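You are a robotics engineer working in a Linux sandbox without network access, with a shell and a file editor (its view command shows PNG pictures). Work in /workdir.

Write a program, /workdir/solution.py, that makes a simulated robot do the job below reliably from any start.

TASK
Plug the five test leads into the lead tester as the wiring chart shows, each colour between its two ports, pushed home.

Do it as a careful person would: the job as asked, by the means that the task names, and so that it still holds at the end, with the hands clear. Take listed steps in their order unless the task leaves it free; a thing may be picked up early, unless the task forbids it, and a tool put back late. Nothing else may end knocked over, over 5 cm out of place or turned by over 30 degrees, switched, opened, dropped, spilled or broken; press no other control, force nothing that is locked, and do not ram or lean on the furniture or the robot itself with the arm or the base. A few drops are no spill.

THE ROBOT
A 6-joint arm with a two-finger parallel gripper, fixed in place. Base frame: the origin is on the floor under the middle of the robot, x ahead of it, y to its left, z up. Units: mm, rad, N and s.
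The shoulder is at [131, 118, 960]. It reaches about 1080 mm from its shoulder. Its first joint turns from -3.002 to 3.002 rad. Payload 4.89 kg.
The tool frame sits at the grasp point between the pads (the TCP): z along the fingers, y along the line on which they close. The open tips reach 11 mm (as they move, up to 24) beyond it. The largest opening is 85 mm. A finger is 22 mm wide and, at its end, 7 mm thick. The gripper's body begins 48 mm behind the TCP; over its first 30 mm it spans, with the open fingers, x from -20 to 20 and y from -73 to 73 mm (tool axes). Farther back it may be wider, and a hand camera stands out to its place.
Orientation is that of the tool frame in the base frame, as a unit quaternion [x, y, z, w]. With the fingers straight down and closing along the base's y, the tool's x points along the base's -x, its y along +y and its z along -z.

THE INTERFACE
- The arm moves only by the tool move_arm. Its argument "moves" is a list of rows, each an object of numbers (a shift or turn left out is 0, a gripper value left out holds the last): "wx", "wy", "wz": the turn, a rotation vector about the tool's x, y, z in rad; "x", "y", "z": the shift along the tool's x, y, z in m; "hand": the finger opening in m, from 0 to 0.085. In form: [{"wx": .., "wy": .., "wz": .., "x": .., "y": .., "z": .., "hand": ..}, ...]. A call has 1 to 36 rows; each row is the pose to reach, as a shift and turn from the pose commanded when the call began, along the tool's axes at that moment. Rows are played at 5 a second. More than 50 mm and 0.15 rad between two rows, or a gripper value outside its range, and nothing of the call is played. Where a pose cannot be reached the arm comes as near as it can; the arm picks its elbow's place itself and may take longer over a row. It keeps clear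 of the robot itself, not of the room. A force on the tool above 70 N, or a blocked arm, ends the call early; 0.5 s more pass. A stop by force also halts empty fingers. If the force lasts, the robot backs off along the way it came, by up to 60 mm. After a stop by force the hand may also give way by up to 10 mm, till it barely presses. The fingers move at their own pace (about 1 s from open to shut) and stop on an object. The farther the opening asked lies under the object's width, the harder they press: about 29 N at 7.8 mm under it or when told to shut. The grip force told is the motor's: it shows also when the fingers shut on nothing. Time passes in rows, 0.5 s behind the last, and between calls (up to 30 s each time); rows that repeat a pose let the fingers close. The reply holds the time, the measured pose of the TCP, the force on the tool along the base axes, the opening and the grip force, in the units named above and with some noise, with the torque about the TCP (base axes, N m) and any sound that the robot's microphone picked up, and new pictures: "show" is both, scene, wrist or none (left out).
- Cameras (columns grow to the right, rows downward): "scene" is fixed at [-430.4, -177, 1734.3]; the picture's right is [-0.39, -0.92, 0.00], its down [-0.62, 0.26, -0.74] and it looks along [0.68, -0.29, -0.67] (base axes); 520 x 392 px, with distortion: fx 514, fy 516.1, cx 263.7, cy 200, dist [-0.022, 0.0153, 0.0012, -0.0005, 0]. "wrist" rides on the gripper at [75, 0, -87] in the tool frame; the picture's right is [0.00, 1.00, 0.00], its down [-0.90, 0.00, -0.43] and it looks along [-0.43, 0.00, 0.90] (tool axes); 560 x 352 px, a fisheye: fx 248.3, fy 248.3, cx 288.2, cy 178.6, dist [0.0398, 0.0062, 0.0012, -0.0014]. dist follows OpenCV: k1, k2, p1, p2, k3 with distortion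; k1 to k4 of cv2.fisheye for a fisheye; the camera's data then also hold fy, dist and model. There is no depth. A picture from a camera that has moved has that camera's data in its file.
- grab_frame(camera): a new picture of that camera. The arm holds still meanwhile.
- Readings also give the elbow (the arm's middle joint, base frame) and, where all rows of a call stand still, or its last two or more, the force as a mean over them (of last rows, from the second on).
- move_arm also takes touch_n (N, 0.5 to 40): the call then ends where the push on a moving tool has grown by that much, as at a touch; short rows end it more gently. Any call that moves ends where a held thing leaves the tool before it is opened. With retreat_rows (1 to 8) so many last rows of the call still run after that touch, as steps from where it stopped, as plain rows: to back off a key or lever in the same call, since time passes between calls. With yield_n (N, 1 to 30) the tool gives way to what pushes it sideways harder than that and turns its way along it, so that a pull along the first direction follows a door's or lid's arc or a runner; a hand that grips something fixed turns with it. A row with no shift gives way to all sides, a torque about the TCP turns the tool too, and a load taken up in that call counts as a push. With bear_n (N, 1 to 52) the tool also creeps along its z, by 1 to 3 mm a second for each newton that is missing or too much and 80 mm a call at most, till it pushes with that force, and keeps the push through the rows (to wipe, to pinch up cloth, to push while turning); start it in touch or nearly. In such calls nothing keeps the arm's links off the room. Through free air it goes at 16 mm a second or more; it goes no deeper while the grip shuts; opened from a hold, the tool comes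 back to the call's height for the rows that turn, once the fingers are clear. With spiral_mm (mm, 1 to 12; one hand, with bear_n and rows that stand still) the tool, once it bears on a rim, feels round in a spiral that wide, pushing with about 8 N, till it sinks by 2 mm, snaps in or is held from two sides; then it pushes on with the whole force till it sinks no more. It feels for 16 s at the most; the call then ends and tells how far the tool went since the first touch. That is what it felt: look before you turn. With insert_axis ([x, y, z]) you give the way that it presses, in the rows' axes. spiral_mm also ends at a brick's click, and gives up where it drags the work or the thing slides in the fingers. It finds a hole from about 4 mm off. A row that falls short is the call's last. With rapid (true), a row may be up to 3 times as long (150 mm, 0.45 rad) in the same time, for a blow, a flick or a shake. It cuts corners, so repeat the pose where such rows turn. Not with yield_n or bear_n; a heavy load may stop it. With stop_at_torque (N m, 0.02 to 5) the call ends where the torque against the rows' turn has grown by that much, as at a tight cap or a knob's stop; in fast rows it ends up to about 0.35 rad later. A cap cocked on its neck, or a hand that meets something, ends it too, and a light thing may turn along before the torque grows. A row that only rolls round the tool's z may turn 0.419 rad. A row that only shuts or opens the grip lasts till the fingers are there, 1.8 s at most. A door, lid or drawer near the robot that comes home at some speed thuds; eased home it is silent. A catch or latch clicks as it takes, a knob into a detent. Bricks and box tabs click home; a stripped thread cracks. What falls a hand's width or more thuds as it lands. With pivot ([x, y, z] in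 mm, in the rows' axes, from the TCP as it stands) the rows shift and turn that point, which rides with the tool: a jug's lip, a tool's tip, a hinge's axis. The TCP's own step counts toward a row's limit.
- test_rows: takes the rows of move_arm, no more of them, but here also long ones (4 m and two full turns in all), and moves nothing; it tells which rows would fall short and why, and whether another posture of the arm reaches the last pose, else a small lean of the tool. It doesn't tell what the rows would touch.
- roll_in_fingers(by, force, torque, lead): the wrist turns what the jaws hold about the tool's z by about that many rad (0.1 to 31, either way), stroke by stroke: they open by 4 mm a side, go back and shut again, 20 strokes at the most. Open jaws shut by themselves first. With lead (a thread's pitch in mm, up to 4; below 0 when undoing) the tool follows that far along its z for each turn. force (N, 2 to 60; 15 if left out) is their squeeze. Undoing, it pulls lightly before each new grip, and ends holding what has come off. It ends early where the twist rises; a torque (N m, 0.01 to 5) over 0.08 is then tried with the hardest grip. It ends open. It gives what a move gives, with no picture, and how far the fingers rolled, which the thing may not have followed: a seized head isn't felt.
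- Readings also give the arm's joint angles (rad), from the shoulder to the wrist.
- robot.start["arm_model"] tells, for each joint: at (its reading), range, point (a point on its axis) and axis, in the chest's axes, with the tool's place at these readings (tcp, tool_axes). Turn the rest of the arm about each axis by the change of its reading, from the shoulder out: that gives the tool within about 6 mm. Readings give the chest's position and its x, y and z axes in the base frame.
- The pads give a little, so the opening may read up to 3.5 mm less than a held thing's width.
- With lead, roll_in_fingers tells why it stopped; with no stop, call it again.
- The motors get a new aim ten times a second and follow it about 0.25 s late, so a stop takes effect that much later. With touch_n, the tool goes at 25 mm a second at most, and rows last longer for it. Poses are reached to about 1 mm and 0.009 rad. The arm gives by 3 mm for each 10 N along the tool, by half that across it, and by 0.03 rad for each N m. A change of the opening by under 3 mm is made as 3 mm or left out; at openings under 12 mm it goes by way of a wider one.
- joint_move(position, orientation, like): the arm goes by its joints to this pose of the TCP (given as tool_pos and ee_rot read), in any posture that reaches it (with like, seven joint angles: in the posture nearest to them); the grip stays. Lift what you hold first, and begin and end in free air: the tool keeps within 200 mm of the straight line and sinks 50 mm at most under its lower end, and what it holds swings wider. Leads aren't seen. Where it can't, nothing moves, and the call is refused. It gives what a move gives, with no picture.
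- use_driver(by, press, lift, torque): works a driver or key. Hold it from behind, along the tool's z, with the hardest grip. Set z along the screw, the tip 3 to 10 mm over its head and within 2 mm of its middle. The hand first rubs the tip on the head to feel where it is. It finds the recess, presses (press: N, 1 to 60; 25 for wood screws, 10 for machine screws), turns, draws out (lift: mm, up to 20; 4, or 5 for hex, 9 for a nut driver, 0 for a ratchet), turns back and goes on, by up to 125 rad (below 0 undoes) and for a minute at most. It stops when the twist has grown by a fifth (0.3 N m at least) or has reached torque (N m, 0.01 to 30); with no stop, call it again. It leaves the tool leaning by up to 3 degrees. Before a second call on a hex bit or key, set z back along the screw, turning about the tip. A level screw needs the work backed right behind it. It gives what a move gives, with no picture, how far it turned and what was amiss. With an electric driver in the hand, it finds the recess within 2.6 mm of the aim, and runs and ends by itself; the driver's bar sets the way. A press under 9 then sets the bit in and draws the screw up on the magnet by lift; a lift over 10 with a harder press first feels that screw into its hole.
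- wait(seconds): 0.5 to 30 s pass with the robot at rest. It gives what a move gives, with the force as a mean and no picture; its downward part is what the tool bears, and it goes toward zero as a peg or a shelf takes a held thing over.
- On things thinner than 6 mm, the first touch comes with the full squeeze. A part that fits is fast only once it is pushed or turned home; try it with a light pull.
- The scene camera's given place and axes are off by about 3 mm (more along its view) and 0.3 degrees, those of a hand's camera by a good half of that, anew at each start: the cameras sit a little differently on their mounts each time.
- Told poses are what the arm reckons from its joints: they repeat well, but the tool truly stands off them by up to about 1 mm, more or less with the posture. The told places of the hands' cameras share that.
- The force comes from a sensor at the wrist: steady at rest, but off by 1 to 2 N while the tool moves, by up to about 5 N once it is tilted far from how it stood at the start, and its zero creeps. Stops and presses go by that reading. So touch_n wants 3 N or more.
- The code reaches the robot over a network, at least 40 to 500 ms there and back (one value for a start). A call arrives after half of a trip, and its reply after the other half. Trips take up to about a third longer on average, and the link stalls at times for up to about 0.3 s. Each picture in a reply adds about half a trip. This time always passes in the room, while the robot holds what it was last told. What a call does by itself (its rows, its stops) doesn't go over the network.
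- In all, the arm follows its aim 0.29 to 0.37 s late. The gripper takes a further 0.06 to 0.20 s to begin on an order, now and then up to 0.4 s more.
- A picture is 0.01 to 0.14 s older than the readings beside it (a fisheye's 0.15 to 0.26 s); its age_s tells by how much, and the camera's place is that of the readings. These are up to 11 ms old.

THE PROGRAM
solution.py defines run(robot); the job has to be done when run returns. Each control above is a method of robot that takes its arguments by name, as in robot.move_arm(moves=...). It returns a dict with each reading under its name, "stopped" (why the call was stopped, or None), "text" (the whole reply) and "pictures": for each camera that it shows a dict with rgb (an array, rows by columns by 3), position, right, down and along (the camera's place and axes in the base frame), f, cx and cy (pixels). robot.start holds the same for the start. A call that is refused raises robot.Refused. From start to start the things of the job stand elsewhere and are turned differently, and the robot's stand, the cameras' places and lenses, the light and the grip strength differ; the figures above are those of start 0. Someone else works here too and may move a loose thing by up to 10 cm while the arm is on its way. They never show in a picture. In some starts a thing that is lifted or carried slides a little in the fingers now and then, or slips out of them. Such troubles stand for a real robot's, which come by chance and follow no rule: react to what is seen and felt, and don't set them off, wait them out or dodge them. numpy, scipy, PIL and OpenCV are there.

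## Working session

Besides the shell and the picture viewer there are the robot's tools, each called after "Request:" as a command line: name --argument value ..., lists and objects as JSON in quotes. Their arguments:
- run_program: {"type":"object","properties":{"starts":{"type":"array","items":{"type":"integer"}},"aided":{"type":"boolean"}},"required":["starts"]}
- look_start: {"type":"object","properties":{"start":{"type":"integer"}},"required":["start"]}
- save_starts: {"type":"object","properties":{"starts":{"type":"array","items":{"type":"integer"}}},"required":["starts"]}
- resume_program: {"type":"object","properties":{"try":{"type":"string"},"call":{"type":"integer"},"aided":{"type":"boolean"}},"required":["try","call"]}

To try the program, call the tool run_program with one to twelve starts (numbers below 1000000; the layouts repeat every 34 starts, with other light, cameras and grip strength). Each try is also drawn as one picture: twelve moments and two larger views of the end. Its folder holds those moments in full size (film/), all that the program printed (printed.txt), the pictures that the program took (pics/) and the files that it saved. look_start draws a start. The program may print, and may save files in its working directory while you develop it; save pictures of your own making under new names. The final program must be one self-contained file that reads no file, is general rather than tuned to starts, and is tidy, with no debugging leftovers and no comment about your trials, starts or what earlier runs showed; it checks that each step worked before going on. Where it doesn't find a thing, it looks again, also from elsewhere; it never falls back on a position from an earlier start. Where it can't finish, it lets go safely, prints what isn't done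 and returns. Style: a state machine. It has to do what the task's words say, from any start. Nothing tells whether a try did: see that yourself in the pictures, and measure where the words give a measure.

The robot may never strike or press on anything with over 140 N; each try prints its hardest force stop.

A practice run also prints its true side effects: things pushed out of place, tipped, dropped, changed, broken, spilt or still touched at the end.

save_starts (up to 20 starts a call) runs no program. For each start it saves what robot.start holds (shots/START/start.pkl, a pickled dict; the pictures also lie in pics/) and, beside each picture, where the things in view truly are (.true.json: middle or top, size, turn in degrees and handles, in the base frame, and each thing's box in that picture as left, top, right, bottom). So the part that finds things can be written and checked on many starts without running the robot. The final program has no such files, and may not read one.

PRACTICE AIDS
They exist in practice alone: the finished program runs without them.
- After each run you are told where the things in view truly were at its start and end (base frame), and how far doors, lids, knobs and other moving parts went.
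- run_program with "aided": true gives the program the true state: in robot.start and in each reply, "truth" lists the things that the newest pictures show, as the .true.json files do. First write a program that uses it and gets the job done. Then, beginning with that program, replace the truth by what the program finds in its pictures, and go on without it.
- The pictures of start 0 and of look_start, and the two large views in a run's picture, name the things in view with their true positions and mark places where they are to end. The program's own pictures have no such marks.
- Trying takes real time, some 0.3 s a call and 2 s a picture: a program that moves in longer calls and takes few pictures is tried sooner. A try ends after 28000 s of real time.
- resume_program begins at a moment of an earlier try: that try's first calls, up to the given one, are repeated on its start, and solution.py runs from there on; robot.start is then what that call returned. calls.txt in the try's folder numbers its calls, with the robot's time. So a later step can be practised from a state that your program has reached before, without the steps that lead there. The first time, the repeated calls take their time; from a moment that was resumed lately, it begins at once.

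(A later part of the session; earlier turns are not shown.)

```bash
cd /workdir/src; cat g_arm.py; cat h_job.py
```

```text
# ---------------------------------------------------------------- the arm

class Arm:
    """Moves the tool through poses given in a frame of choice, and keeps track of its aim."""

    def __init__(self, robot):
        self.robot = robot
        self.frame = Pose()
        self.reply = robot.start
        self.heard = ""
        self.aim = self.measured
        self.aim_readings = 1

        model = robot.start["arm_model"]
        points, axes = np.array(model["point"]), np.array(model["axis"])
        in_plane = points - np.outer(points @ axes[1], axes[1])
        self.shoulder = points[0] + robot.start["chest position"]
        self.side_offset = (points[6] - points[0]) @ axes[1]
        self.wrist_offset = (points[6] - points[5]) @ axes[5]
        self.hand_length = (model["tcp"] - points[5]) @ axes[6]
        self.length = np.linalg.norm(np.diff(in_plane[[1, 3, 4]], axis=0), axis=1).sum()
        self.roll_range = model["range"][6]

    @property
    def measured(self):
        return Pose(self.reply["tool_pos"], Rotation.from_quat(self.reply["ee_rot"]).as_matrix())

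    @property
    def pose(self):
        return self.frame.inverse() @ self.measured

    @property
    def width(self):
        return self.reply["gripper_width"]

    @property
    def force(self):
        return np.array(self.reply.get("mean force", self.reply["force"])) @ self.frame.R

    def slack(self, pose):
        """How much farther the arm could stretch than this pose needs."""
        tool = self.frame @ pose
        wrist = tool.apply([0, 0, -self.hand_length]) - self.shoulder
        swing = np.arctan2(wrist[1], wrist[0]) - np.arctan2(self.side_offset, np.hypot(*wrist[:2]))
        side = turn(z=swing)[:, 1]
        link = np.cross(side, tool.R[:, 2])
        end = wrist - self.side_offset * side - self.wrist_offset * link / np.linalg.norm(link)
        return self.length - np.linalg.norm(end)

    def path(self, poses, pace):
        """Steps from the aim through the poses, turning the way that the last joint allows."""
        steps, here, roll = [], self.aim, self.reply["joint angles"][6]
        for pose in poses:
            step = here.step_to(self.frame @ pose)
            if abs(step[5]) > 1.5 and not self.roll_range[0] < roll + step[5] < self.roll_range[1]:
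                step[3:] *= 1 - 2 * np.pi / np.linalg.norm(step[3:])
            count = int(max(np.linalg.norm(step[:3]) / pace, np.linalg.norm(step[3:]) / 0.13)) + 1
            steps += [here.stepped(step * (k + 1) / count) for k in range(count)]
            here, roll = steps[-1], roll + step[5]
        return steps

    def move(self, *poses, hand=None, pace=40.0, hold=0, show="none", **stops):
        """Goes through the poses; False if something ended the move early."""
        steps = self.path(poses, pace) or [self.aim]
        steps += steps[-1:] * hold
        self.heard = ""
        while steps:
            part, steps = steps[:22], steps[22:]
            rows = [dict(zip(("x", "y", "z", "wx", "wy", "wz"),
                             (self.aim.step_to(step) / [1e3, 1e3, 1e3, 1, 1, 1]).tolist())) for step in part]
            if hand is not None:
                rows[0]["hand"] = hand / 1e3
            self.reply = self.robot.move_arm(moves=rows, show="none" if steps else show, **stops)
            self.heard += " ".join(line for line in self.reply["text"].split("\n") if line.startswith("heard"))
            if self.reply["stopped"] or "out of reach" in self.reply["text"]:
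                self.aim, self.aim_readings = self.measured, 0
                return False
            self.aim = part[-1]
        if hold and np.linalg.norm(self.force) < 4:
            self.aim_readings = min(self.aim_readings + 1, 4)
            self.aim = self.aim.stepped(self.aim.step_to(self.measured) / self.aim_readings)
        return True

    def look(self, *poses, **options):
        """Goes through the poses and takes a picture with the hand's camera."""
        if not self.move(*poses, hold=2, show="wrist", **options):
            self.move(hold=1, show="wrist")
        return View(self.reply["pictures"]["wrist"], self.frame, self.measured, self.width)

    def in_reach(self, pose, target):
        """The pose, swung about the target towards the robot as far as it takes to reach it."""
        towards = (self.frame.local(self.shoulder) - pose.p) * [1, 1, 0]
        axis = np.cross([0, 0, 1], towards) / np.linalg.norm(towards)
        for angle in np.arange(0, 0.8, 0.05):
            swing = turn(*(axis * angle))
            swung = Pose(target + swing @ (pose.p - target), swing @ pose.R)
            swung.p[2] = max(swung.p[2], pose.p[2] + 40 * angle)
            if self.slack(swung) > 20:
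                break
        return swung


# ---------------------------------------------------------------- the job

class Job:
    """A state machine: each state is a method that returns the next one, or None at the end."""

    ROUNDS = 45
    PUSHES = 4
    PRESSES = 2

    def __init__(self, robot):
        self.robot = robot
        self.arm = Arm(robot)
        self.wiring = None
        self.filled = {}
        self.loose, self.views = [], []
        self.plug = self.port = self.grasp = self.held = None
        self.face = Pose()
        self.grip_offset = 0.0
        self.unsure = False
        self.rounds = self.pushes = 0
        self.failed_grasps = {colour: [] for colour in COLOURS}
        self.setbacks, self.rolls, self.presses = Counter(), Counter(), Counter()

    def run(self):
        state = self.find_tester
        while state:
            state = state()

    # ---- finding things

    def find_tester(self):
        picture = self.robot.start["pictures"]["scene"]
        tried = []
        for _ in range(4):
            guesses = tester_guesses(View(picture), (300, 0), 1150, (720, 770, 820, 870, 920),
                                     np.radians(np.arange(0, 360, 3)))
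            guess = next(pose for _, pose in guesses
                         if all(np.linalg.norm(pose.step_to(old) / [80, 80, 200, 1, 1, 0.3]) > 1 for old in tried))
            tried.append(guess)
            if self.confirm_tester(guess):
                return self.read_wiring
            self.arm.frame = Pose()
            self.arm.move(Pose(self.robot.start["tool_pos"], Rotation.from_quat(self.robot.start["ee_rot"]).as_matrix()))
            picture = self.robot.grab_frame(camera="scene")["pictures"]["scene"]
        print("Not done: the tester was not found.")
        return None

    def confirm_tester(self, guess):
        """Looks at the guessed place from afar, then from near; makes the tester's frame the arm's."""
        arm = self.arm
        arm.frame = guess
        far = Pose((230, 0, 240), hand_axes(lean=0.7))
        if arm.slack(far) < 10:
            return False
        view = arm.look(far.shifted([0, 0, max(arm.pose.p[2] - 260, 0)]), far, hand=85)
        score, rough = tester_guesses(view, (0, 0), 360, LID + np.arange(-70, 71, 10), np.radians(np.arange(-10, 11, 2)))[0]
        fit = fit_tester([view], rough, 10, (5, 5, 4, 3, 2, 1.5, 1.5))
        if score < 0.45 or fit.quality < 0.45:
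            return False
        arm.frame = arm.frame @ fit.pose
        fit = fit_tester([arm.look(Pose((60, 0, 110), hand_axes(lean=0.25)))], Pose(), 5, (5, 4, 3, 2, 1.5, 1.5))
        if fit.quality < 0.45:
            return False
        arm.frame = arm.frame @ Pose(fit.pose.p, turn(z=fit.pose.heading))
        return True

    def read_wiring(self):
        for x, y, z, lean in ((-40, 0, 270, 0.55), (-20, 50, 260, 0.7), (-20, -50, 260, 0.7),
                              (60, 0, 280, 0.75), (-70, 0, 280, 0.4), (150, 0, 240, 0.85)):
            pose = self.arm.in_reach(Pose((x, y, z), hand_axes(lean=lean)), np.array([-215, 0, 93]))
            self.wiring = read_chart(self.arm.look(Pose((max(x, 40), y, z), pose.R), pose))
            if self.wiring:
                print("Wiring:", ", ".join(f"{colour} {PORT_NAMES[a]}-{PORT_NAMES[b]}"
                                           for colour, (a, b) in self.wiring.items()))
                return self.survey
        print("Not done: the wiring chart could not be read.")
        return None

    def look_from(self, places):
        """Views from these (x, y, z, lean), beginning at the end that is nearer."""
        if abs(self.arm.pose.p[1] - places[0][1]) > abs(self.arm.pose.p[1] - places[-1][1]):
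            places = places[::-1]
        views = []
        for x, y, z, lean in places:
            target = np.array([x - lean * (z - TABLE), y, TABLE])
            views.append(self.arm.look(self.arm.in_reach(Pose((x, y, z), hand_axes(lean=lean)), target), hand=85))
        return views

    @property
    def seated(self):
        return list(self.filled.values())

    def open_ports(self, colour):
        return [port for port in self.wiring[colour] if port not in self.filled]

    def read_ports(self, views):
        """Notes which ports hold their plug; where that is news, it takes a closer look first."""
        for colour, ports in self.wiring.items():
            for port in ports:
                plug = fit_seated(views, colour, port)
                if plug.seen != (port in self.filled) or (plug.seen and sticks_out(plug) > 2):
                    y = PORT_Y[port]
                    plug = fit_seated(self.look_from([(25, y - 50, 90, 0.1), (-25, y, 95, 0), (25, y + 50, 90, 0.1)]),
                                      colour, port)
                if plug.seen and (sticks_out(plug) < 1.5 or self.presses[port] < self.PRESSES):
                    self.filled[port] = plug
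                elif self.filled.pop(port, None):
                    print(f"Port {PORT_NAMES[port]} has lost its plug.")

    def needs_pressing(self, tolerance):
        """Picks a filled port whose plug sticks out, if there is one."""
        self.port = next((port for port, plug in self.filled.items()
                          if sticks_out(plug) > tolerance and self.presses[port] < self.PRESSES), None)
        return self.port is not None

    def survey(self):
        """Checks the ports and finds the loose plugs with their cords."""
        self.rounds += 1
        if self.rounds > self.ROUNDS:
            return self.finish
        shift = 25 * (self.rounds % 3 - 1)
        self.views = self.look_from([(85, shift - 135, 150, -0.05), (175, shift, 160, 0.1), (85, shift + 150, 150, -0.05)])
        self.read_ports(self.views)
        if len(self.filled) == len(PORT_Y):
            return self.check_all
        if self.needs_pressing(2):
            return self.press
        wanted = {colour: len(self.open_ports(colour)) for colour in COLOURS}
        self.loose = find_plugs(self.views, wanted, self.seated)
        for places in ([(250, -140, 150, -0.1), (300, 0, 160, 0), (250, 140, 150, -0.1)],
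                       [(70, -300, 130, 0), (170, -260, 130, 0.1)], [(70, 290, 130, 0), (170, 250, 130, 0.1)]):
            if not self.loose:
                views = self.look_from(places)
                self.loose = find_plugs(views, wanted, self.seated)
                self.views += views
        self.trace_cords(self.views)
        if not self.loose:
            self.loose = list(filter(None, (far_end(self.views, mate) for mate in self.seated if wanted[mate.colour])))
            self.rounds += 3
        return self.choose if self.loose else self.survey

    def trace_cords(self, views):
        plugs = [plug for plug in self.loose + self.seated if plug.seen]
        ends = Counter(plug.colour for plug in plugs)
        for plug in plugs:
            plug.cord = trace_cord(views, plug, CORD_LENGTH / ends[plug.colour] + 10)

    def planner(self, plug):
        return GraspPlanner(self.arm, plug, self.loose, self.seated, self.failed_grasps[plug.colour])

    def choose(self):
        def effort(plug, port):
            grasp = self.planner(plug).direct(port, limit=6, most=200)
            return (grasp.cost if grasp else 6) + 1.5 * self.setbacks[plug.colour] + 8 * max(0.6 - plug.quality, 0)

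        self.plug, self.port = next_move(self.loose, self.seated, self.wiring, effort)
        return self.inspect

    def inspect(self):
        """Looks closely at the chosen plug and plans how to take it."""
        colour, (x, y, z) = self.plug.colour, self.plug.pose.p
        low = max(z + 85, 55)
        views = self.look_from([(max(x + 15, 55), y - 55, low, 0.2), (x - 55, y, LID + 45, 0),
                                (max(x + 15, 55), y + 55, low, 0.2)])
        plug = fit_plug(views, colour, [self.plug.pose] + starts_along_ray(views[1], self.plug.pose)[4:]
                        + [Pose((x, y, TABLE + 6), turn(z=self.plug.pose.heading))])
        if plug.quality < 0.42:
            if self.plug.seen and self.setbacks[colour] < 2:
                return self.set_back(f"the {colour} plug is not where it was seen")
            plug = replace(self.plug, quality=0.0)
        if np.linalg.norm(plug.pose.p - self.plug.pose.p) < 5:
            views += self.views
        self.loose = [plug] + [self.looked_at_again(views, other) for other in self.loose if other is not self.plug]
        self.plug = plug
        self.trace_cords(views)
        self.grasp = self.planner(plug).best(self.port)
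        return self.take if self.grasp else self.set_back(f"no way to take the {colour} plug")

    def looked_at_again(self, views, plug):
        if np.linalg.norm(plug.pose.p - self.plug.pose.p) > 80:
            return plug
        again = fit_plug(views, plug.colour, [plug.pose])
        return again if again.quality > 0.45 else plug

    def set_back(self, why):
        print("Trying again:", why)
        self.setbacks[self.plug.colour] += 1
        return self.survey

    # ---- moving a plug

    def take(self):
        arm, grasp = self.arm, self.grasp
        self.failed_grasps[self.plug.colour].append(grasp.tool)
        if not self.reach_down(grasp):
            return self.give_up("the fingers met something on their way down")
        arm.move(hand=0, hold=1)
        narrowest, widest = (1.5, 5.5) if grasp.on_cord else (8, 17)
        if not narrowest < arm.width < widest:
            return self.give_up("the fingers shut on something else")
        self.held = held_pose(arm.pose, self.plug.pose)
        if grasp.on_cord:
            self.held = Pose((0, 0, FINGER_TIP - 2), hand_axes(0, 0).T) @ Pose((-grasp.behind, 0, 0))
        self.unsure = abs(self.plug.roll) > 0.2
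        self.pushes = 0
        if not self.lift():
            return self.give_up("the plug was caught or slipped on its way up")
        return self.carry if grasp.direct and self.holds_plug else self.park

    @property
    def holds_plug(self):
        return 14 < self.arm.width < 16

    def reach_down(self, grasp):
        """Brings the open fingers round what they are to take; they may come to rest a little high."""
        arm = self.arm
        first = grasp.hover if grasp.entry is None else grasp.hover.shifted(grasp.entry)
        above = first.shifted(-42 * first.R[:, 2])
        high = arm.in_reach(above.shifted([0, 0, max(LID + 40 - above.p[2], 0)]), first.p)
        arm.move(high, above, hand=grasp.opening if grasp.entry is None else 0, hold=2)
        if grasp.entry is not None:
            if not arm.move(first, grasp.hover, touch_n=6, pace=4):
                return False
            arm.move(hand=grasp.opening, hold=1)
        if arm.move(grasp.tool, touch_n=6, pace=4):
            return True
        short = arm.pose.p[2] - grasp.tool.p[2]
        return short < 4.5 and arm.move(grasp.tool.shifted([0, 0, short + 0.7]))

    def give_up(self, why):
        self.let_go(self.grasp.opening)
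        return self.set_back(why)

    def lift(self):
        """Raises the plug: back along the way in, out from under the filled ports, and up."""
        tool, grasp = self.arm.pose, self.grasp
        away = np.zeros(3) if grasp.entry is None else np.r_[max(grasp.entry[0], 0), grasp.entry[1:]]
        x, y, z = (plug_points(self.plug.pose) + away).T
        under = np.abs(y[:, None] - PORT_Y[list(self.filled)]).min(1, initial=99) < 13
        if z.mean() > TABLE + 25:
            away[0] = max(15 - x.min(), 0)
        else:
            away += [max(33 - x[under].min(initial=99), 0), 0, 10]
        return self.arm.move(tool.shifted(away), tool.shifted(away - 25 * tool.R[:, 2]),
                             touch_n=6 if away[2] else 14, pace=4)

    def tool_for(self, plug_pose):
        return plug_pose @ self.held.inverse()

    def carry(self):
        """Takes the plug over the other leads to a place before its port."""
        arm = self.arm
        here = arm.pose @ self.held
        y = PORT_Y[self.port]
        height = np.interp(abs(y - here.p[1]), (60, 250), (30, 60))
        way = [Pose((max(here.p[0], 65), here.p[1], height), turn(z=here.heading)), Pose((70, y, height))]
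        if not arm.move(*(arm.in_reach(self.tool_for(pose), pose.p) for pose in way), touch_n=7, pace=20):
            return self.lost_or_caught
        return self.align

    def lost_or_caught(self):
        return self.park if self.arm.width > 8 else self.give_up(f"the {self.plug.colour} plug got away")

    def align(self):
        """Measures the held plug and the port in one picture, with the plug just beside the port.

        Where the plug may have shifted in the fingers, its nose first feels for the tester's face.
        """
        arm, colour = self.arm, self.plug.colour
        side = 1 if self.port in (0, 5) or (self.port not in (4, 9) and self.port + 1 not in self.filled) else -1
        y = PORT_Y[self.port] + 11 * side
        spread = np.array([4, 2, 0.6, 0.02, 0.1, 0.02])
        if self.unsure:
            if arm.move(self.tool_for(Pose((NOSE_TIP + 22, y + 3 * side, 4))), touch_n=4, pace=5):
                if arm.move(self.tool_for(Pose((NOSE_TIP - 14, y + 3 * side, 4))), touch_n=4, pace=1.5):
                    return self.lost_or_caught
            gap = self.face.local((arm.pose @ self.held).apply([-NOSE_TIP, 0, 0]))[0]
            self.held = self.held.stepped(np.array([-gap, 0, 0, 0, 0, 0]))
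            spread = np.array([0.3, 2, 8, 0.02, 0.3, 0.02])
        eye = self.held.local([75, 0, -87]) - [-NOSE_TIP, 0, 3.6]
        view = arm.look(self.tool_for(Pose((NOSE_TIP + 20, y, 20 * eye[2] / eye[0] - 1))), pace=20)
        if not self.holds_plug:
            return self.lost_or_caught
        face = fit_tester([view], Pose(), 2, (4, 3, 2, 1.5, 1.5))
        self.face = face.pose if face.support > 15 else Pose()
        expected = arm.pose @ self.held
        plug = fit_held(view, colour, expected, spread)
        moved = expected.step_to(plug.pose)
        if not self.unsure and (plug.quality < 0.35 or abs(moved[0]) > 3 or abs(moved[4]) > 0.12):
            self.unsure = True
            return self.align
        self.held = arm.pose.inverse() @ plug.pose
        if plug.quality < 0.25 or foreign_cord_on(view, plug) or not can_go_home(self.held, 0):
            return self.park
        self.grip_offset = self.held.p[1]
        return self.push

    def depth(self):
        """How far the held plug's nose is in the port."""
        return -self.face.local((self.arm.pose @ self.held).apply([-NOSE_TIP, 0, 0]))[0]

    def at_port(self, depth, y=0.0, z=0.0, tip=0.0):
        """The tool's pose with the nose this deep in the port, shifted and tipped about the nose's end."""
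        end = Pose((-depth, PORT_Y[self.port] + y, z), turn(y=tip))
        return self.tool_for(self.face @ end @ Pose((NOSE_TIP, 0, 0)))

    def push(self):
        arm = self.arm
        self.pushes += 1
        miss = (0, 0, 1.2, -1.2)[self.pushes - 1]
        arm.move(self.at_port(-12, z=miss), self.at_port(-4, z=miss), pace=10, hold=2)
        arm.move(self.at_port(19, z=miss), touch_n=20, pace=1.5)
        if "snap" in arm.heard or (self.holds_plug and self.depth() > 1 and self.work_in()):
            return self.release
        arm.move(self.at_port(-15), pace=5, hold=1)
        self.unsure = True
        return self.align if self.holds_plug and self.pushes < self.PUSHES else self.lost_or_caught

    def work_in(self):
        """Rocks a plug that has stuck part way, under a steady push; True once it snaps home."""
        for tip, y, z in ((0, 0, 0), (0.07, 0, 0), (-0.07, 0, 0), (0, 0, 1.5), (0, 0, -1.5), (0, 1.5, 0), (0, -1.5, 0)):
            self.arm.move(self.at_port(min(self.depth(), 8) + 9, y, z, tip), pace=2, hold=1)
            if "snap" in self.arm.heard:
                self.arm.move(self.at_port(15), pace=2, hold=1)
                self.arm.move(self.at_port(self.depth()), pace=3, hold=1)
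                return True
        return False

    def release(self):
        colour = self.plug.colour
        self.let_go(25)
        self.filled[self.port] = Plug(colour, home_pose(self.port), 1.0)
        self.failed_grasps[colour].clear()
        self.setbacks[colour] = self.presses[self.port] = 0
        print(f"The {colour} plug is in port {PORT_NAMES[self.port]}.")
        return self.survey

    def let_go(self, opening):
        """Opens the fingers and draws them back above the tester, shaking off a cord that catches on them."""
        arm = self.arm
        arm.move(hand=opening, hold=1)
        start = arm.pose
        back = start.shifted(-50 * start.R[:, 2])
        high = arm.in_reach(back.shifted([0, 0, max(LID + 45 - back.p[2], 0)]), start.apply([0, 0, 20]))
        low = start.shifted(-15 * start.R[:, 2])
        for aside in (15, -15):
            if arm.move(back, high, touch_n=4.5, pace=10):
                return
            arm.move(low, low.shifted(aside * low.R[:, 1]), hand=45, touch_n=8, pace=5)
        arm.move(back, high, touch_n=25, pace=10)

    def park(self):
        """Lays the plug down where there is room, nose to the tester and on its wide side."""
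        arm, colour = self.arm, self.plug.colour
        spot = free_spot(self.plug, self.grasp.behind, self.loose, self.seated)
        roll = 0.0
        if 10.5 < arm.width < 13.5 and abs(self.plug.roll) > 0.5:
            roll = (-1.0) ** self.rolls[colour] * (1 if spot[1] < 0 else -1)
            self.rolls[colour] += 1
        tool = self.tool_for(Pose(spot, turn(x=roll)))
        outline = [(x, side * y, z) for x in (-PAD, PAD) for side in (-1, 1)
                   for y, z in ((22, FINGER_TIP), (47, -17), (72, -60))]
        tool.p[2] += max(TABLE + 4 - tool.apply(outline)[:, 2].min(), 1)
        level = self.tool_for(Pose(spot + [-20, 0, 48]))
        up = arm.pose.shifted([max(50 - arm.pose.p[0], 0), 0, max(level.p[2] - arm.pose.p[2], 0)])
        if arm.move(up, level, tool.shifted([0, 0, 22]), touch_n=7, pace=20):
            arm.move(tool, touch_n=5, pace=4)
        return self.give_up(f"the {colour} plug was laid down to be taken afresh")

    # ---- checking

    def press(self):
        """Takes hold of a plug that has crept out of its port, and pushes it home again."""
        arm, plug = self.arm, self.filled[self.port]
        self.presses[self.port] += 1
        axes = hand_axes(lean=0.25)
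        point = (plug.pose.p[0] + 8, PORT_Y[self.port], 0)
        tool = Pose(point + axes @ [0, -self.grip_offset, 5 - FINGER_TIP], axes)
        if self.reach_down(Grasp(tool, tool, 25, 8)):
            arm.move(hand=0, hold=1)
            if self.holds_plug:
                arm.move(tool.shifted([-sticks_out(plug) - 10, 0, 0]), touch_n=18, pace=1.5)
        self.let_go(25)
        return self.check_all if len(self.filled) == len(PORT_Y) else self.survey

    def check_all(self):
        self.read_ports(self.look_from([(10, y, 95, 0.1) for y in (-170, -60, 60, 170)]))
        if len(self.filled) < len(PORT_Y):
            return self.survey
        return self.press if self.needs_pressing(0.6) else self.finish

    def finish(self):
        self.arm.move(Pose((130, 0, 200), hand_axes(lean=0.2)))
        missing = [f"{colour} to {PORT_NAMES[port]}" for colour in COLOURS for port in self.open_ports(colour)]
        print("Not done: " + ", ".join(missing) if missing else "All five leads are plugged in.")
        return None


def run(robot):
    Job(robot).run()
```

```bash
cd /workdir/src; cat b_edges.py c_tester.py d_plugs.py e_cords.py
```

```text
# ---------------------------------------------------------------- fitting a known shape to pictures

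@dataclass
class Fit:
    pose: Pose
    quality: float
    support: float


def match_edges(view, pose, outline, reach):
    """Looks for each edge point of the outline within `reach` pixels of where the pose puts it.

    For an eye's place and an upward direction, an outline gives points, their edges' directions
    and the channel in which each edge's left side is the brighter. Returns how each point's offset changes with the pose,
    the offsets found, and how clear they are.
    """
    points, along, channels = outline(pose.local(view.camera.p), pose.R[2])
    pixels, seen = view.project(pose.apply(points + np.vstack([np.zeros(3), np.eye(3)])[:, None]))
    seen = seen[0] & view.clear_of_hand(pose.apply(points))
    points, along, channels, pixels = points[seen], along[seen], channels[seen], pixels[:, seen]
    if not len(points):
        return np.zeros((0, 6)), np.zeros(0), np.zeros(0)
    slopes = pixels[1:] - pixels[0]
    direction = np.einsum("ni,inj->nj", along, slopes)
    length = np.linalg.norm(direction, axis=1, keepdims=True) + 1e-9
    left = direction[:, ::-1] * [1, -1] / length
    by_shift = np.einsum("nj,inj->ni", left, slopes)

    offsets = np.arange(-np.ceil(reach) - 1.5, np.ceil(reach) + 1.6, 0.5)
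    probes = pixels[0][:, None] + offsets[:, None] * left[:, None]
    profile = np.empty(probes.shape[:2])
    for name in set(channels):
        profile[channels == name] = sample(view.channels[name], probes[channels == name])
    rise, offsets = profile[:, 4:] - profile[:, :-4], offsets[2:-2]
    peaks = (rise[:, 1:-1] >= rise[:, :-2]) & (rise[:, 1:-1] >= rise[:, 2:])
    merit = peaks * np.clip(rise[:, 1:-1], 0, 0.4) * np.exp(-0.7 * (offsets[1:-1] / reach) ** 2)
    best = merit.argmax(1) + 1
    before, peak, after = (rise[np.arange(len(best)), best + k] for k in (-1, 0, 1))
    found = offsets[best] + 0.25 * np.clip((after - before) / (2 * peak - before - after + 1e-6), -1, 1)
    clearness = (merit.max(1) > 0) * np.clip((peak - 0.02) / 0.13, 0, 1)
    return np.hstack([by_shift, np.cross(points, by_shift)]), found, clearness


def fit_shape(views, outline, start, spread, reaches, expected=None):
    """The pose near `start` whose outline best meets the pictures' edges.

    `spread` tells how far it may plausibly lie from `expected`, along and about its own axes.
    """
    pose, expected = start, expected or start
    stiffness = 1 / np.square(spread)
    for reach in reaches:
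        slopes, found, clearness = (np.concatenate(part) for part in
                                    zip(*(match_edges(view, pose, outline, reach) for view in views)))
        step = np.zeros(6)
        pull = stiffness * pose.step_to(expected)
        for tolerance in (0.7 * reach, 0.4 * reach, 0.25 * reach):
            weighted = slopes.T * (clearness / (0.15 * reach ** 2 + 0.15)
                                   / (1 + ((found - slopes @ step) / tolerance) ** 2) ** 2)
            step = np.linalg.solve(weighted @ slopes + np.diag(stiffness), weighted @ found + pull)
        pose = pose.stepped(step)
    agreement = clearness * np.exp(-((found - slopes @ step) / 0.8) ** 2)
    return Fit(pose, agreement.sum() / (len(agreement) + 3), agreement.sum())


# ---------------------------------------------------------------- the tester and its chart

def lid_pattern(step):
    """The dark marks on the tester's lid: a row of port names and a display."""
    x, y = np.moveaxis(grid(np.arange(-90, -1, step), np.arange(-230, 231, step)), -1, 0)
    names = (np.abs(y[..., None] - PORT_Y).min(-1) < 10) & (abs(x + 17) < 13)
    display = (abs(y - 160) < 56) & (abs(x + 72) < 16)
    return cv2.GaussianBlur(np.float32(0.7 * names + display), (0, 0), 4 / step)


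def correlate(image, pattern, floor):
    """Normalised correlation, by the pattern's first corner; the floor damps flat places."""
    pattern = pattern - pattern.mean()
    match = cv2.matchTemplate(image, pattern / np.linalg.norm(pattern), cv2.TM_CCORR)
    mean, square = (cv2.blur(a, pattern.shape[::-1], anchor=(0, 0))[:len(match), :match.shape[1]]
                    for a in (image, image * image))
    return match / np.sqrt(pattern.size * (np.maximum(square - mean * mean, 0) + floor))


def tester_guesses(view, middle, radius, lid_heights, headings):
    """Places where the view shows something like the tester's lid, as (score, pose), best first."""
    step = 5.0
    pattern = lid_pattern(step)
    name_rows = 12
    span = np.arange(-radius, radius + 1, step)
    light = np.log(view.picture["rgb"].astype(np.float32).mean(2) + 10)
    guesses = []
    for height in lid_heights:
        top, seen = view.read(light, grid(span + middle[0], span + middle[1], [height])[:, :, 0])
        top = cv2.GaussianBlur(top, (0, 0), 0.8)
        marks = np.float32(np.clip(cv2.morphologyEx(top, cv2.MORPH_BLACKHAT, disc(11)), 0, 0.6) * seen)
        for heading in headings:
            spin = cv2.getRotationMatrix2D((radius / step, radius / step), -np.degrees(heading), 1)
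            turned = cv2.warpAffine(marks, spin, marks.shape)
            whole = correlate(turned, pattern, 0.003)
            names = correlate(turned, pattern[name_rows:], 0.003)[name_rows:]
            _, score, _, (column, row) = cv2.minMaxLoc(np.minimum(whole, names) + whole + names)
            place = turn(z=heading) @ [span[row] + 90, span[column] + 230, height - LID]
            guesses.append((score / 3, Pose(place + [middle[0], middle[1], 0], turn(z=heading))))
    return sorted(guesses, key=lambda guess: -guess[0])


def face_edges():
    """Edge points of the two dark strips on the tester's face and of the ports in them."""
    boxes = [(side * 119.8, 107.5, 17.0, 22, 5) for side in (-1, 1)]
    boxes += [(y, 5.45, 3.95, 2, 2) for y in PORT_Y]
    points, along = [], []
    for middle, half_y, half_z, count_y, count_z in boxes:
        for side in (-1, 1):
            for part in (np.arange(count_y) + 0.5) / count_y * 2 - 1:
                points.append((0, middle + part * half_y * 0.9, side * half_z))
                along.append((0, side, 0))
            for part in (np.arange(count_z) + 0.5) / count_z * 2 - 1:
                points.append((0, middle + side * half_y, part * half_z * 0.7))
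                along.append((0, 0, -side))
    return np.array(points, float), np.array(along, float), np.full(len(points), "grey")


FACE_EDGES = face_edges()


def fit_tester(views, start, spread, reaches):
    return fit_shape(views, lambda eye, up: FACE_EDGES, start,
                     (spread, spread, spread, 0.002, 0.002, 0.002 * spread), reaches)


def read_chart(view):
    """The chart's wiring as {colour: (digit port, letter port)}, or None.

    Just under the chart's row of sockets, ten lines run down side by side, spaced like the ports.
    """
    slope_up = np.array([-0.6, 0, 0.8])
    up, across = np.moveaxis(grid(np.arange(-130, 131, 1.5), np.arange(-320, 321, 1.0)), -1, 0)
    votes = Counter()
    for slant in np.arange(-0.12, 0.121, 0.02):
        points = [-215, 0, 93] + (up + slant * across)[..., None] * slope_up + across[..., None] * [0, 1, 0]
        rgb, seen = view.read(view.balanced, points)
        rgb = cv2.blur(rgb, (1, 3))
        ink = np.log(cv2.morphologyEx(rgb, cv2.MORPH_CLOSE, np.ones((1, 21))) / rgb) * seen[..., None]
        for row in ink:
            lines, _ = find_peaks(row.sum(1), prominence=0.25, distance=12)
            for first in range(len(lines) - 9):
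                ten = lines[first:first + 10]
                gaps = np.diff(ten) / np.diff(PORT_Y)
                if np.ptp(gaps) < 0.3 * gaps.mean():
                    votes[wiring_of(row[ten])] += 1
    votes.pop(None, None)
    ranked = votes.most_common(2) + [(None, 0)] * 2
    if ranked[0][1] < 4 + 3 * ranked[1][1]:
        return None
    return dict(zip(COLOURS, ranked[0][0]))


def wiring_of(inks):
    """Port pairs by colour from the light that ten lines take up, if each half has every colour."""
    known = np.array([(0.12, 0.22, 0.66), (0.56, 0.34, 0.10), (0.12, 0.45, 0.43),
                      (0.48, 0.17, 0.35), (0.33, 0.33, 0.33)])
    share = inks / inks.sum(1, keepdims=True)
    nearest = np.linalg.norm(share[:, None] - known, axis=2).argmin(1).tolist()
    if len(set(nearest[:5])) < 5 or len(set(nearest[5:])) < 5:
        return None
    return tuple((nearest.index(k), nearest.index(k, 5)) for k in range(5))


# ---------------------------------------------------------------- plugs

def plug_edges():
    """Points on the edges of a plug's three boxes, with the two faces that meet there."""
    rows = []
    for part, (middle, half) in enumerate((NOSE, BODY, COLLAR)):
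        for first, second, length in ((0, 1, 2), (1, 2, 0), (2, 0, 1)):
            count = 2 * max(1, round(half[length] / 3.5))
            for a, b, place in itertools.product((-1, 1), (-1, 1), (np.arange(count) + 0.5) / count * 2 - 1):
                one, other, along = np.eye(3)[[first, second, length]] * [[a], [b], [place]]
                rows.append(((one + other + along) * half + [middle, 0, 0], one, other, part))
    return tuple(np.array(column) for column in zip(*rows))


PLUG_EDGES = plug_edges()


def ray_span(points, eye, box, grow):
    """Where the lines from points (0) to the eye (1) enter and leave a box."""
    ray = eye - points + 1e-9
    ends = (np.multiply.outer((-1, 1), np.add(box[1], grow))[:, None] + [box[0], 0, 0] - points) / ray
    return ends.min(0).max(1), ends.max(0).min(1)


def plug_outline(colour, with_nose=True, light="white"):
    points, one, other, part = PLUG_EDGES
    along = np.cross(one, other)
    channels = np.where(part == 2, colour, light)

    def outline(eye, up):
        sight = eye - points
        sight /= np.linalg.norm(sight, axis=1, keepdims=True)
        facing = np.stack([(sight * one).sum(1), (sight * other).sum(1)])
        sign = (facing[0] > 0) * 1.0 - (facing[1] > 0)
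        lighter = (one - other) @ up
        crease = (facing.min(0) > 0.25) & (part == 1) & (np.abs(lighter) > 0.5)
        sign[crease] = np.sign(lighter[crease])
        for index, box in enumerate((NOSE, BODY, COLLAR)):
            if index == 0 and not with_nose:
                sign[part == 0] = 0
                continue
            enter, leave = ray_span(points, eye, box, 0.3)
            crossed = (part != index) & (enter < leave)
            white_on_white = (part < 2) & (index < 2)
            sign[crossed & (white_on_white | (leave > 0.008))] = 0
        keep = sign != 0
        return points[keep], along[keep] * sign[keep, None], channels[keep]

    return outline


@dataclass
class Plug:
    colour: str
    pose: Pose
    quality: float
    cord: np.ndarray = None

    @property
    def seen(self):
        return self.quality > 0.36

    @property
    def roll(self):
        """How far it is rolled off its wide side, within a quarter turn either way."""
        return (np.arctan2(self.pose.R[2, 1], self.pose.R[2, 2]) + np.pi / 2) % np.pi - np.pi / 2


def upright(pose):
    """A plug looks and fits the same upside down."""
    return pose if pose.R[2, 2] >= 0 else pose.stepped(np.array([0, 0, 0, np.pi, 0, 0]))


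def colour_mask(view, colour):
    low, high = (0.38, 0.55) if colour == "black" else (0.12, 0.35)
    return np.clip((view.channels[colour] - low) / (high - low), 0, 1)


def plug_patterns(step, headings):
    """What a plug looks like from above at each heading: its white part, and its collar."""
    span = np.arange(-27, 27.1, step)
    x, y, _ = np.stack([grid(span, span, [0]).reshape(-1, 3) @ turn(z=heading) for heading in headings]).T
    body = ((abs(x - 1) < 10) & (abs(y) < 6.5)) | ((abs(x + 13) < 4) & (abs(y) < 4))
    around = (abs(x + 5) < 20) & (abs(y) < 15) & ((abs(y) > 11) | (x < -21))
    collar = (abs(x - 16) < 2.5) & (abs(y) < 5.5)
    body, around, collar = (np.float32(part / part.sum(0)) for part in (body, around, collar))
    return len(span), body - 0.6 * around, collar - 1.3 * around


def plug_guesses(view, colours, most=3):
    """Places where the view shows a white body next to a collar, as (score, colour, pose on the table)."""
    step, headings = 1.5, np.radians(np.arange(0, 360, 10))
    size, body, collar = plug_patterns(step, headings)
    plane = grid(np.arange(-50, 480, step), np.arange(-480, 480, step), [TABLE + 6])[:, :, 0]
    pixels, seen = view.project(plane)
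    seen[seen] = view.clear_of_hand(plane[seen])
    white = sample(np.clip((view.channels["white"] - 1.05) / 0.3, 0, 1), pixels) * np.float32(seen)
    likely = (cv2.blur(white, (7, 7)) > 0.45) & (cv2.blur(white, (size, size)) < 0.65)

    def response(image, pattern, where):
        windows = np.lib.stride_tricks.sliding_window_view(np.pad(image, size // 2), (size, size))
        return np.maximum(windows[where].reshape(-1, size * size) @ pattern, 0)

    guesses = []
    for colour in colours:
        mask = sample(colour_mask(view, colour), pixels) * np.float32(seen)
        where = likely & (cv2.dilate(cv2.blur(mask, (3, 3)), disc(25)) > 0.4)
        scores, places = response(white, body, where) * response(mask, collar, where), plane[where]
        for _ in range(most):
            if not scores.size or scores.max() < 0.14:
                break
            place, heading = np.unravel_index(scores.argmax(), scores.shape)
            guesses.append((scores.max(), colour, Pose(places[place], turn(z=headings[heading]))))
            scores[np.linalg.norm(places - places[place], axis=1) < 11] = 0
    return guesses


def fit_plug(views, colour, starts, reaches=(4, 3, 2.5, 2, 1.5, 1.5)):
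    """The best fit of a plug from several starting poses; None if the views don't show one."""
    outline = plug_outline(colour)
    spread = (6, 6, 6, 0.3, 0.15, 0.3)
    rough = sorted((fit_shape(views, outline, start, spread, reaches[:3]) for start in starts),
                   key=lambda fit: -fit.quality)
    best = max((fit_shape(views, outline, fit.pose, spread, reaches[2:]) for fit in rough[:3]),
               key=lambda fit: fit.quality)
    return Plug(colour, upright(best.pose), best.quality)


def starts_along_ray(view, pose):
    """A guess on the table, also raised towards the camera and rolled."""
    ray = view.camera.p - pose.p
    raised = [pose.shifted(ray * height / ray[2]) for height in (0, 10, 22, 35)]
    rolled = [raised[0].shifted(ray * 2 / ray[2]).stepped(np.array([0, 0, 0, roll, 0, 0]))
              for roll in (-0.75, 0.75, np.pi / 2)]
    return raised + rolled


def find_plugs(views, wanted, seated):
    """The loose plugs in the views: at most wanted[colour] of each colour, none of them in a seated pose."""
    colours = [colour for colour in COLOURS if wanted[colour]]
    guesses = sorted(((*guess, view) for view in views for guess in plug_guesses(view, colours)),
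                     key=lambda guess: -guess[0])
    known, fitted = list(seated), []
    for _, colour, pose, view in guesses:
        spot = view.project(pose.p)[0]
        if any(plug.colour == colour and np.linalg.norm(view.project(plug.pose.p)[0] - spot) < 7 for plug in known):
            continue
        fitted.append(fit_plug(views, colour, starts_along_ray(view, pose)))
        if fitted[-1].quality > 0.55:
            known.append(fitted[-1])
    plugs = []
    for plug in sorted(fitted, key=lambda plug: -plug.quality):
        x, _, z = plug.pose.p
        if (plug.seen and x > 4 and z > TABLE - 10
                and sum(other.colour == plug.colour for other in plugs) < wanted[plug.colour]
                and all(np.linalg.norm(other.pose.p - plug.pose.p) > 10 for other in plugs + list(seated))):
            plugs.append(plug)
    return plugs


def home_pose(port):
    return Pose((HOME, PORT_Y[port], 0))


def fit_seated(views, colour, port):
    """The plug of this colour as it sits in this port."""
    home, outline = home_pose(port), plug_outline(colour, with_nose=False)
    fit = max((fit_shape(views, outline, home.shifted([out, 0, 0]), (4, 1, 0.5, 0.02, 0.04, 0.03),
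                         (3, 2, 1.5, 1.5)) for out in (0, 5)), key=lambda fit: fit.quality)
    return Plug(colour, fit.pose, fit.quality)


def sticks_out(plug):
    """How much farther from the face a seated plug shows than one that is home."""
    return plug.pose.p[0] - HOME - 1.1


def fit_held(view, colour, expected, spread):
    """The plug between the fingers, seen against the tester's dark strip; it may have slid or tipped."""
    bare = View(view.picture, view.frame)
    outline = plug_outline(colour, light="warm")
    starts = [expected.stepped(np.array([shift * min(spread[0], 4), 0, shift * min(spread[2], 4), 0, tip, 0]))
              for shift in (0, -1, 1, -2.2, 2.2) for tip in (0, -0.2, 0.2)]
    fit = max((fit_shape([bare], outline, start, spread, (5, 4, 3, 2, 1.5, 1.2, 1.2), expected) for start in starts),
              key=lambda fit: fit.quality)
    return Plug(colour, fit.pose, fit.quality)


def foreign_cord_on(view, plug):
    """Whether another lead's colour shows on the plug's white part."""
    pixels, _ = view.project(plug.pose.apply(grid(np.arange(-17, 11.), np.arange(-4, 4.1), [5])))
    return any((sample(view.channels[colour], pixels) > 0.3).mean() > 0.06
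               for colour in COLOURS if colour not in (plug.colour, "black"))


# ---------------------------------------------------------------- cords

CORD_STEP = 5.0
BENDS = np.array([(np.cos(angle), np.sin(angle) * np.cos(side), np.sin(angle) * np.sin(side), cost)
                  for angle, count, cost in ((0, 1, 0), (0.17, 6, 0.03), (0.42, 8, 0.15), (0.95, 8, 0.6))
                  for side in np.arange(count) * 2 * np.pi / count])


def cord_evidence(views, colour, points):
    evidence = 0
    for view in views:
        pixels, seen = view.project(points)
        sign = seen * sample(view.cord_signs[colour], pixels)
        evidence = evidence + np.interp(sign, (-0.35, 0, 0.25, 0.65), (-0.7, 0, 0.35, 0.55))
    return evidence / len(views)


def trace_cord(views, plug, length, beam=200):
    """Follows a plug's cord through the views, keeping the best few paths at each step."""
    paths = plug.pose.apply([[(COLLAR_END - CORD_STEP, 0, 0), (COLLAR_END, 0, 0)]])
    scores = np.zeros(1)
    for _ in range(int(length / CORD_STEP)):
        ahead = (paths[:, -1] - paths[:, -2]) / CORD_STEP
        left = np.cross([0.01, 0, 1], ahead)
        left /= np.linalg.norm(left, axis=1, keepdims=True)
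        ways = np.einsum("bk,knj->nbj", BENDS[:, :3], np.stack([ahead, left, np.cross(ahead, left)]))
        ends = paths[:, -1, None] + CORD_STEP * ways
        earlier = np.diff(paths[:, -7:], axis=1)[:, :1] / CORD_STEP
        unlikely = (BENDS[:, 3] + 3 * ((ways * earlier).sum(2) < -0.4) + 0.6 * ways[..., 2] ** 4
                    + np.interp(ends[..., 2], (TABLE - 9, TABLE + 0.5, 8, 60), (3, 0, 0, 2)) + 3 * (ends[..., 0] < 2))
        total = (scores[:, None] + 2 * cord_evidence(views, plug.colour, ends) - unlikely).ravel()
        ends = ends.reshape(-1, 3)
        order = np.argsort(-total)
        _, first = np.unique(np.rint(ends[order] / 1.6) @ [1, 1e3, 1e6], return_index=True)
        keep = order[np.sort(first)[:beam]]
        paths, scores = np.concatenate([paths[keep // len(BENDS)], ends[keep, None]], axis=1), total[keep]
    path = paths[0, 1:]
    path = path[:np.cumsum(cord_evidence(views, plug.colour, path) - 0.05).argmax() + 2]
    path[path[:, 2] < TABLE + 4, 2] = TABLE + 2
    return path


def far_end(views, plug):
    """The plug at the other end of this one's cord, as far as the cord alone tells."""
    cord = trace_cord(views, plug, CORD_LENGTH)[::-1]
    if len(cord) < 30:
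        return None
    ahead, left, _ = cord[3] - cord[0]
    pose = Pose(cord[0], turn(z=np.arctan2(left, ahead))) @ Pose((-COLLAR_END, 0, 0))
    return Plug(plug.colour, pose, 0.0, cord[:50])
```

```bash
cd /workdir/src; cat dev.py build.sh; cat ../tmp/tr.py; cat ../tmp/m2.py; cat ../tmp/data.py; ls ../runs; nproc; free -g
```

```text
# ======== development harness (not part of the final file)
import pickle as _pk, time as _time, sys as _sys
np.set_printoptions(suppress=True, precision=2, linewidth=200)
_LOG = []; _TROUBLES = []
def _log(*a):
    _LOG.append(' '.join(str(x) for x in a))
    with open('log.txt', 'a') as f: f.write(_LOG[-1] + '\n')
_print = print
def print(*a):
    _log('>>', *a)
    if not str(a[0]).startswith(('The ', 'Wiring')) : _TROUBLES.append(' '.join(a).replace('Trying again: ','').replace('the ',''))
def _d(p):
    return f'{p.p.round(1)} h{np.degrees(p.heading):.0f} p{np.degrees(np.arcsin(p.R[2,0])):.1f} r{np.degrees(np.arctan2(p.R[2,1],p.R[2,2])):.0f}'
class _Spy:
    def __init__(s, r): s.r = r; s.start = r.start; s.n = 0; s.k = 0; s.job = None; s.Refused = r.Refused; s.truth = []
    def __getattr__(s, name):
        def call(**kw):
            r = getattr(s.r, name)(**kw); s.n += 1
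            F = s.job.arm.frame; pic = ''
            if r.get('pictures'):
                s.k += 1; pic = f'PIC {s.k}'; s.truth = r.get('truth', [])
                q = {k: v for k, v in r.items() if k != 'pictures'}; q['frame'] = (F.p, F.R)
                q['pictures'] = {c: {k: v for k, v in p.items() if k != 'rgb'} for c, p in r['pictures'].items()}
                with open('pics.pkl', 'ab') as f: _pk.dump((s.k, q), f)
            if 'tool_pos' in r:
                extra = [l[:60] for l in r['text'].split('\n') if l.startswith(('heard', 'out of'))]
                _log(f'   #{s.n} t{r["t"]}', F.local(r['tool_pos']).round(1), 'F', (np.array(r.get('mean force', r['force'])) @ F.R).round(1), 'w', r['gripper_width'], r['gripper_force'], pic, *extra, (r['stopped'] or '').replace('the force on the tool changed by as much as was asked','TOUCH')[:50])
            return r
        return call
def _wrap(name, fmt):
    f = globals()[name]
    def g(*a, **k):
        r = f(*a, **k); _log('     ', name, fmt(r, *a)); return r
    globals()[name] = g
_wrap('fit_held', lambda r, v, c, e, s: f'q{r.quality:.2f} moved {e.step_to(r.pose)*[1,1,1,57,57,57]}')
_wrap('fit_tester', lambda r, *a: f'q{r.quality:.2f} n{r.support:.0f} {Pose().step_to(r.pose)*[1,1,1,57,57,57]}')
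_RESUME = None
def _truth_out(spy, job):
    tr = [job.arm.frame.local(x['centre']) for x in spy.truth if x['name'].endswith('plug')]
    return tr
def run(robot):
    spy = _Spy(robot); job = Job(spy); spy.job = job
    state = job.find_tester; count = Counter(); t0 = _time.process_time()
    if _RESUME:
        job.arm.frame = Pose(*_RESUME); state = job.survey
        job.wiring = dict(yellow=(0, 6), blue=(1, 8), red=(2, 5), green=(3, 9), black=(4, 7))
    while state:
        name = state.__name__; t = _time.process_time(); count[name] += 1
        _log(f'== {name} (call {spy.n})')
        state = state()
        if name in ('survey', 'check_all'):
            _log('      ports', *(f'{PORT_NAMES[k]}:{sticks_out(p):.1f}/{p.quality:.2f}' for k, p in sorted(job.filled.items())))
        if name == 'choose':
            for p in job.loose: _log('      loose', p.colour, f'q{p.quality:.2f}', _d(p.pose), '<<' + PORT_NAMES[job.port] if p is job.plug else '')
        if name == 'inspect' and state == job.take:
            g = job.grasp
            _log('      plug', job.plug.colour, '>' + PORT_NAMES[job.port], f'q{job.plug.quality:.2f}', _d(job.plug.pose), f'| cost {g.cost:.1f} direct {g.direct} behind {g.behind} open {g.opening} entry {None if g.entry is None else g.entry[:2].round()} tool', _d(Pose(g.tool.p, g.tool.R @ np.diag([1., -1, -1]))), 'PIC', spy.k)
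            with open('scenes.pkl', 'ab') as f:
                _pk.dump((spy.k, job.port, [[(p.colour, p.pose.p, p.pose.R, p.quality, p.cord) for p in group] for group in (job.loose, job.seated)], (g.tool.p, g.tool.R, g.opening, g.entry)), f)
        if name in ('align', 'push') and job.held is not None:
            m = job.arm.pose @ job.held
            tr = [(job.arm.frame.local(x['centre']), x['tilt'] - 90) for x in spy.truth if x['name'].endswith('plug')]
            tr = min(tr, key=lambda x: np.linalg.norm(x[0] - m.p)) if tr and name == 'align' else None
            _log('      held', _d(job.held @ Pose(R=np.diag([1., -1, -1]))), f'depth {job.depth():.1f}', f'truth-est {tr[0]-m.p} pitch {-tr[1]} est {np.degrees(np.arcsin(m.R[2,0])):.1f}' if tr else '')
        if _time.process_time() - t > 6: _log(f'      cpu {_time.process_time()-t:.1f}')
    _print('; '.join(_TROUBLES)[-700:])
    _print(*(f'{k} {count[k]}' for k in ('survey', 'take', 'align', 'push', 'park', 'press')), f'pics {spy.k} cpu {_time.process_time()-t0:.0f}')
cd /workdir/src; cat [a-z]_*.py > sol.py; python3 -m py_compile sol.py
if [ "$1" = dev ]; then cat sol.py dev.py > /workdir/solution.py; fi
if [ "$1" = final ]; then cp sol.py /workdir/solution.py; fi
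import sys,re
# prints the rounds that went wrong (or all with -a); -v adds the calls
run=sys.argv[1]; L=open(f'/workdir/runs/{run}/log.txt').read().split('== survey')
most=int(sys.argv[3]) if len(sys.argv)>3 else 99; verbose='v' in sys.argv[2]; n=0
for k,r in enumerate(L[1:],1):
    bad='Trying again' in r or 'pop' in r or 'lost' in r or r.count('== align')>1 or r.count('== push')>1 or 'thud' in r
    if not(bad or 'a' in sys.argv[2]): continue
    n+=1
    if n>most: break
    print(f'--- round {k}'); after=False
    for l in r.split('\n'):
        if l.startswith('== take'): after=True
        if l.startswith('      plug') or l.startswith('>>') or (bad and 'fit_held' in l) or (bad and 'truth-est' in l) or 'pop' in l or 'thud' in l or (verbose and after and (l.startswith('   #') or l.startswith('=='))):
            print(re.sub(r' +',' ',l).replace('stopped in row','row').replace('[ ','[').replace(' ]',']')[:190])
import sys,cv2,numpy as np,glob,os
run=sys.argv[1]; ids=[int(a) for a in sys.argv[3:]]; cols=int(sys.argv[2])
fs=sorted(glob.glob(f'/workdir/runs/{run}/pics/*.png'),key=lambda f:int(os.path.basename(f).split('_')[0]))[1:]
ims=[]
for i in ids:
    im=cv2.imread(fs[i]); im=cv2.resize(im,(560,352))[:270,30:-30].copy(); cv2.putText(im,str(i),(5,20),0,0.7,(0,0,255),2); ims.append(im)
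while len(ims)%cols: ims.append(np.zeros_like(ims[0]))
cv2.imwrite('/workdir/tmp/m.png',np.vstack([np.hstack(ims[k:k+cols]) for k in range(0,len(ims),cols)]))
import sys; sys.path.insert(0,'/workdir/src')
from sol import *
import sol
import pickle,time,json,glob,os
np.set_printoptions(suppress=True,precision=2,linewidth=160)
def rep(run,i): return pickle.load(open(f'/workdir/runs/{run}/r{i}.pkl','rb'))
def mkview(r,frame=Pose()):
    return View(r['pictures']['wrist'],frame,Pose(r['tool_pos'],Rotation.from_quat(r['ee_rot']).as_matrix()),r['gripper_width'])
def save(n,im): cv2.imwrite('/workdir/tmp/'+n+'.png',im[:,:,::-1] if im.ndim==3 else im)
def draw(view,items,scale=3,im=None):
    if im is None: im=cv2.resize(view.picture['rgb'],None,fx=scale,fy=scale,interpolation=cv2.INTER_CUBIC)
    for pts,col in items:
        uv,seen=view.project(pts)
        for u,v in (uv[seen]+0.5)*scale-0.5: cv2.circle(im,(int(u*16),int(v*16)),18,col,-1,cv2.LINE_AA,4)
    return im
def load(run):
    out={}
    with open(f'/workdir/runs/{run}/pics.pkl','rb') as f:
        while True:
            try: k,q=pickle.load(f); out[k]=q
            except EOFError: break
    fs=sorted(glob.glob(f'/workdir/runs/{run}/pics/*.png'),key=lambda f:int(os.path.basename(f).split('_')[0]))
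    fs=fs[len(fs)-len(out)-1:]
    def view(k):
        q=out[k]; q['pictures']['wrist']['rgb']=cv2.imread(fs[k])[:,:,::-1].copy()
        return mkview(q,Pose(*q['frame']))
    view.replies=out
    return view
RGB=dict(yellow=(255,255,0),blue=(0,255,255),red=(255,128,255),green=(128,255,128),black=(255,128,0))
def crop(view,im,p,scale,w=250,h=170):
    u,v=(view.project(p)[0]*scale).astype(int); im=np.pad(im,((h,h),(w,w),(0,0)))
    u=np.clip(u,0,im.shape[1]-2*w); v=np.clip(v,0,im.shape[0]-2*h)
    return im[v:v+2*h,u:u+2*w]
002_start1
004_start0
005_start0
006_start0
007_start0
008_start17
008_start21
008_start26
008_start3
008_start31
008_start8
009_start1
010_start0
011_start0
011_start1
011_start3
011_start8
2
               total        used        free      shared  buff/cache   available
Mem:               3           0           3           0           0           3
Swap:              0           0           0
```

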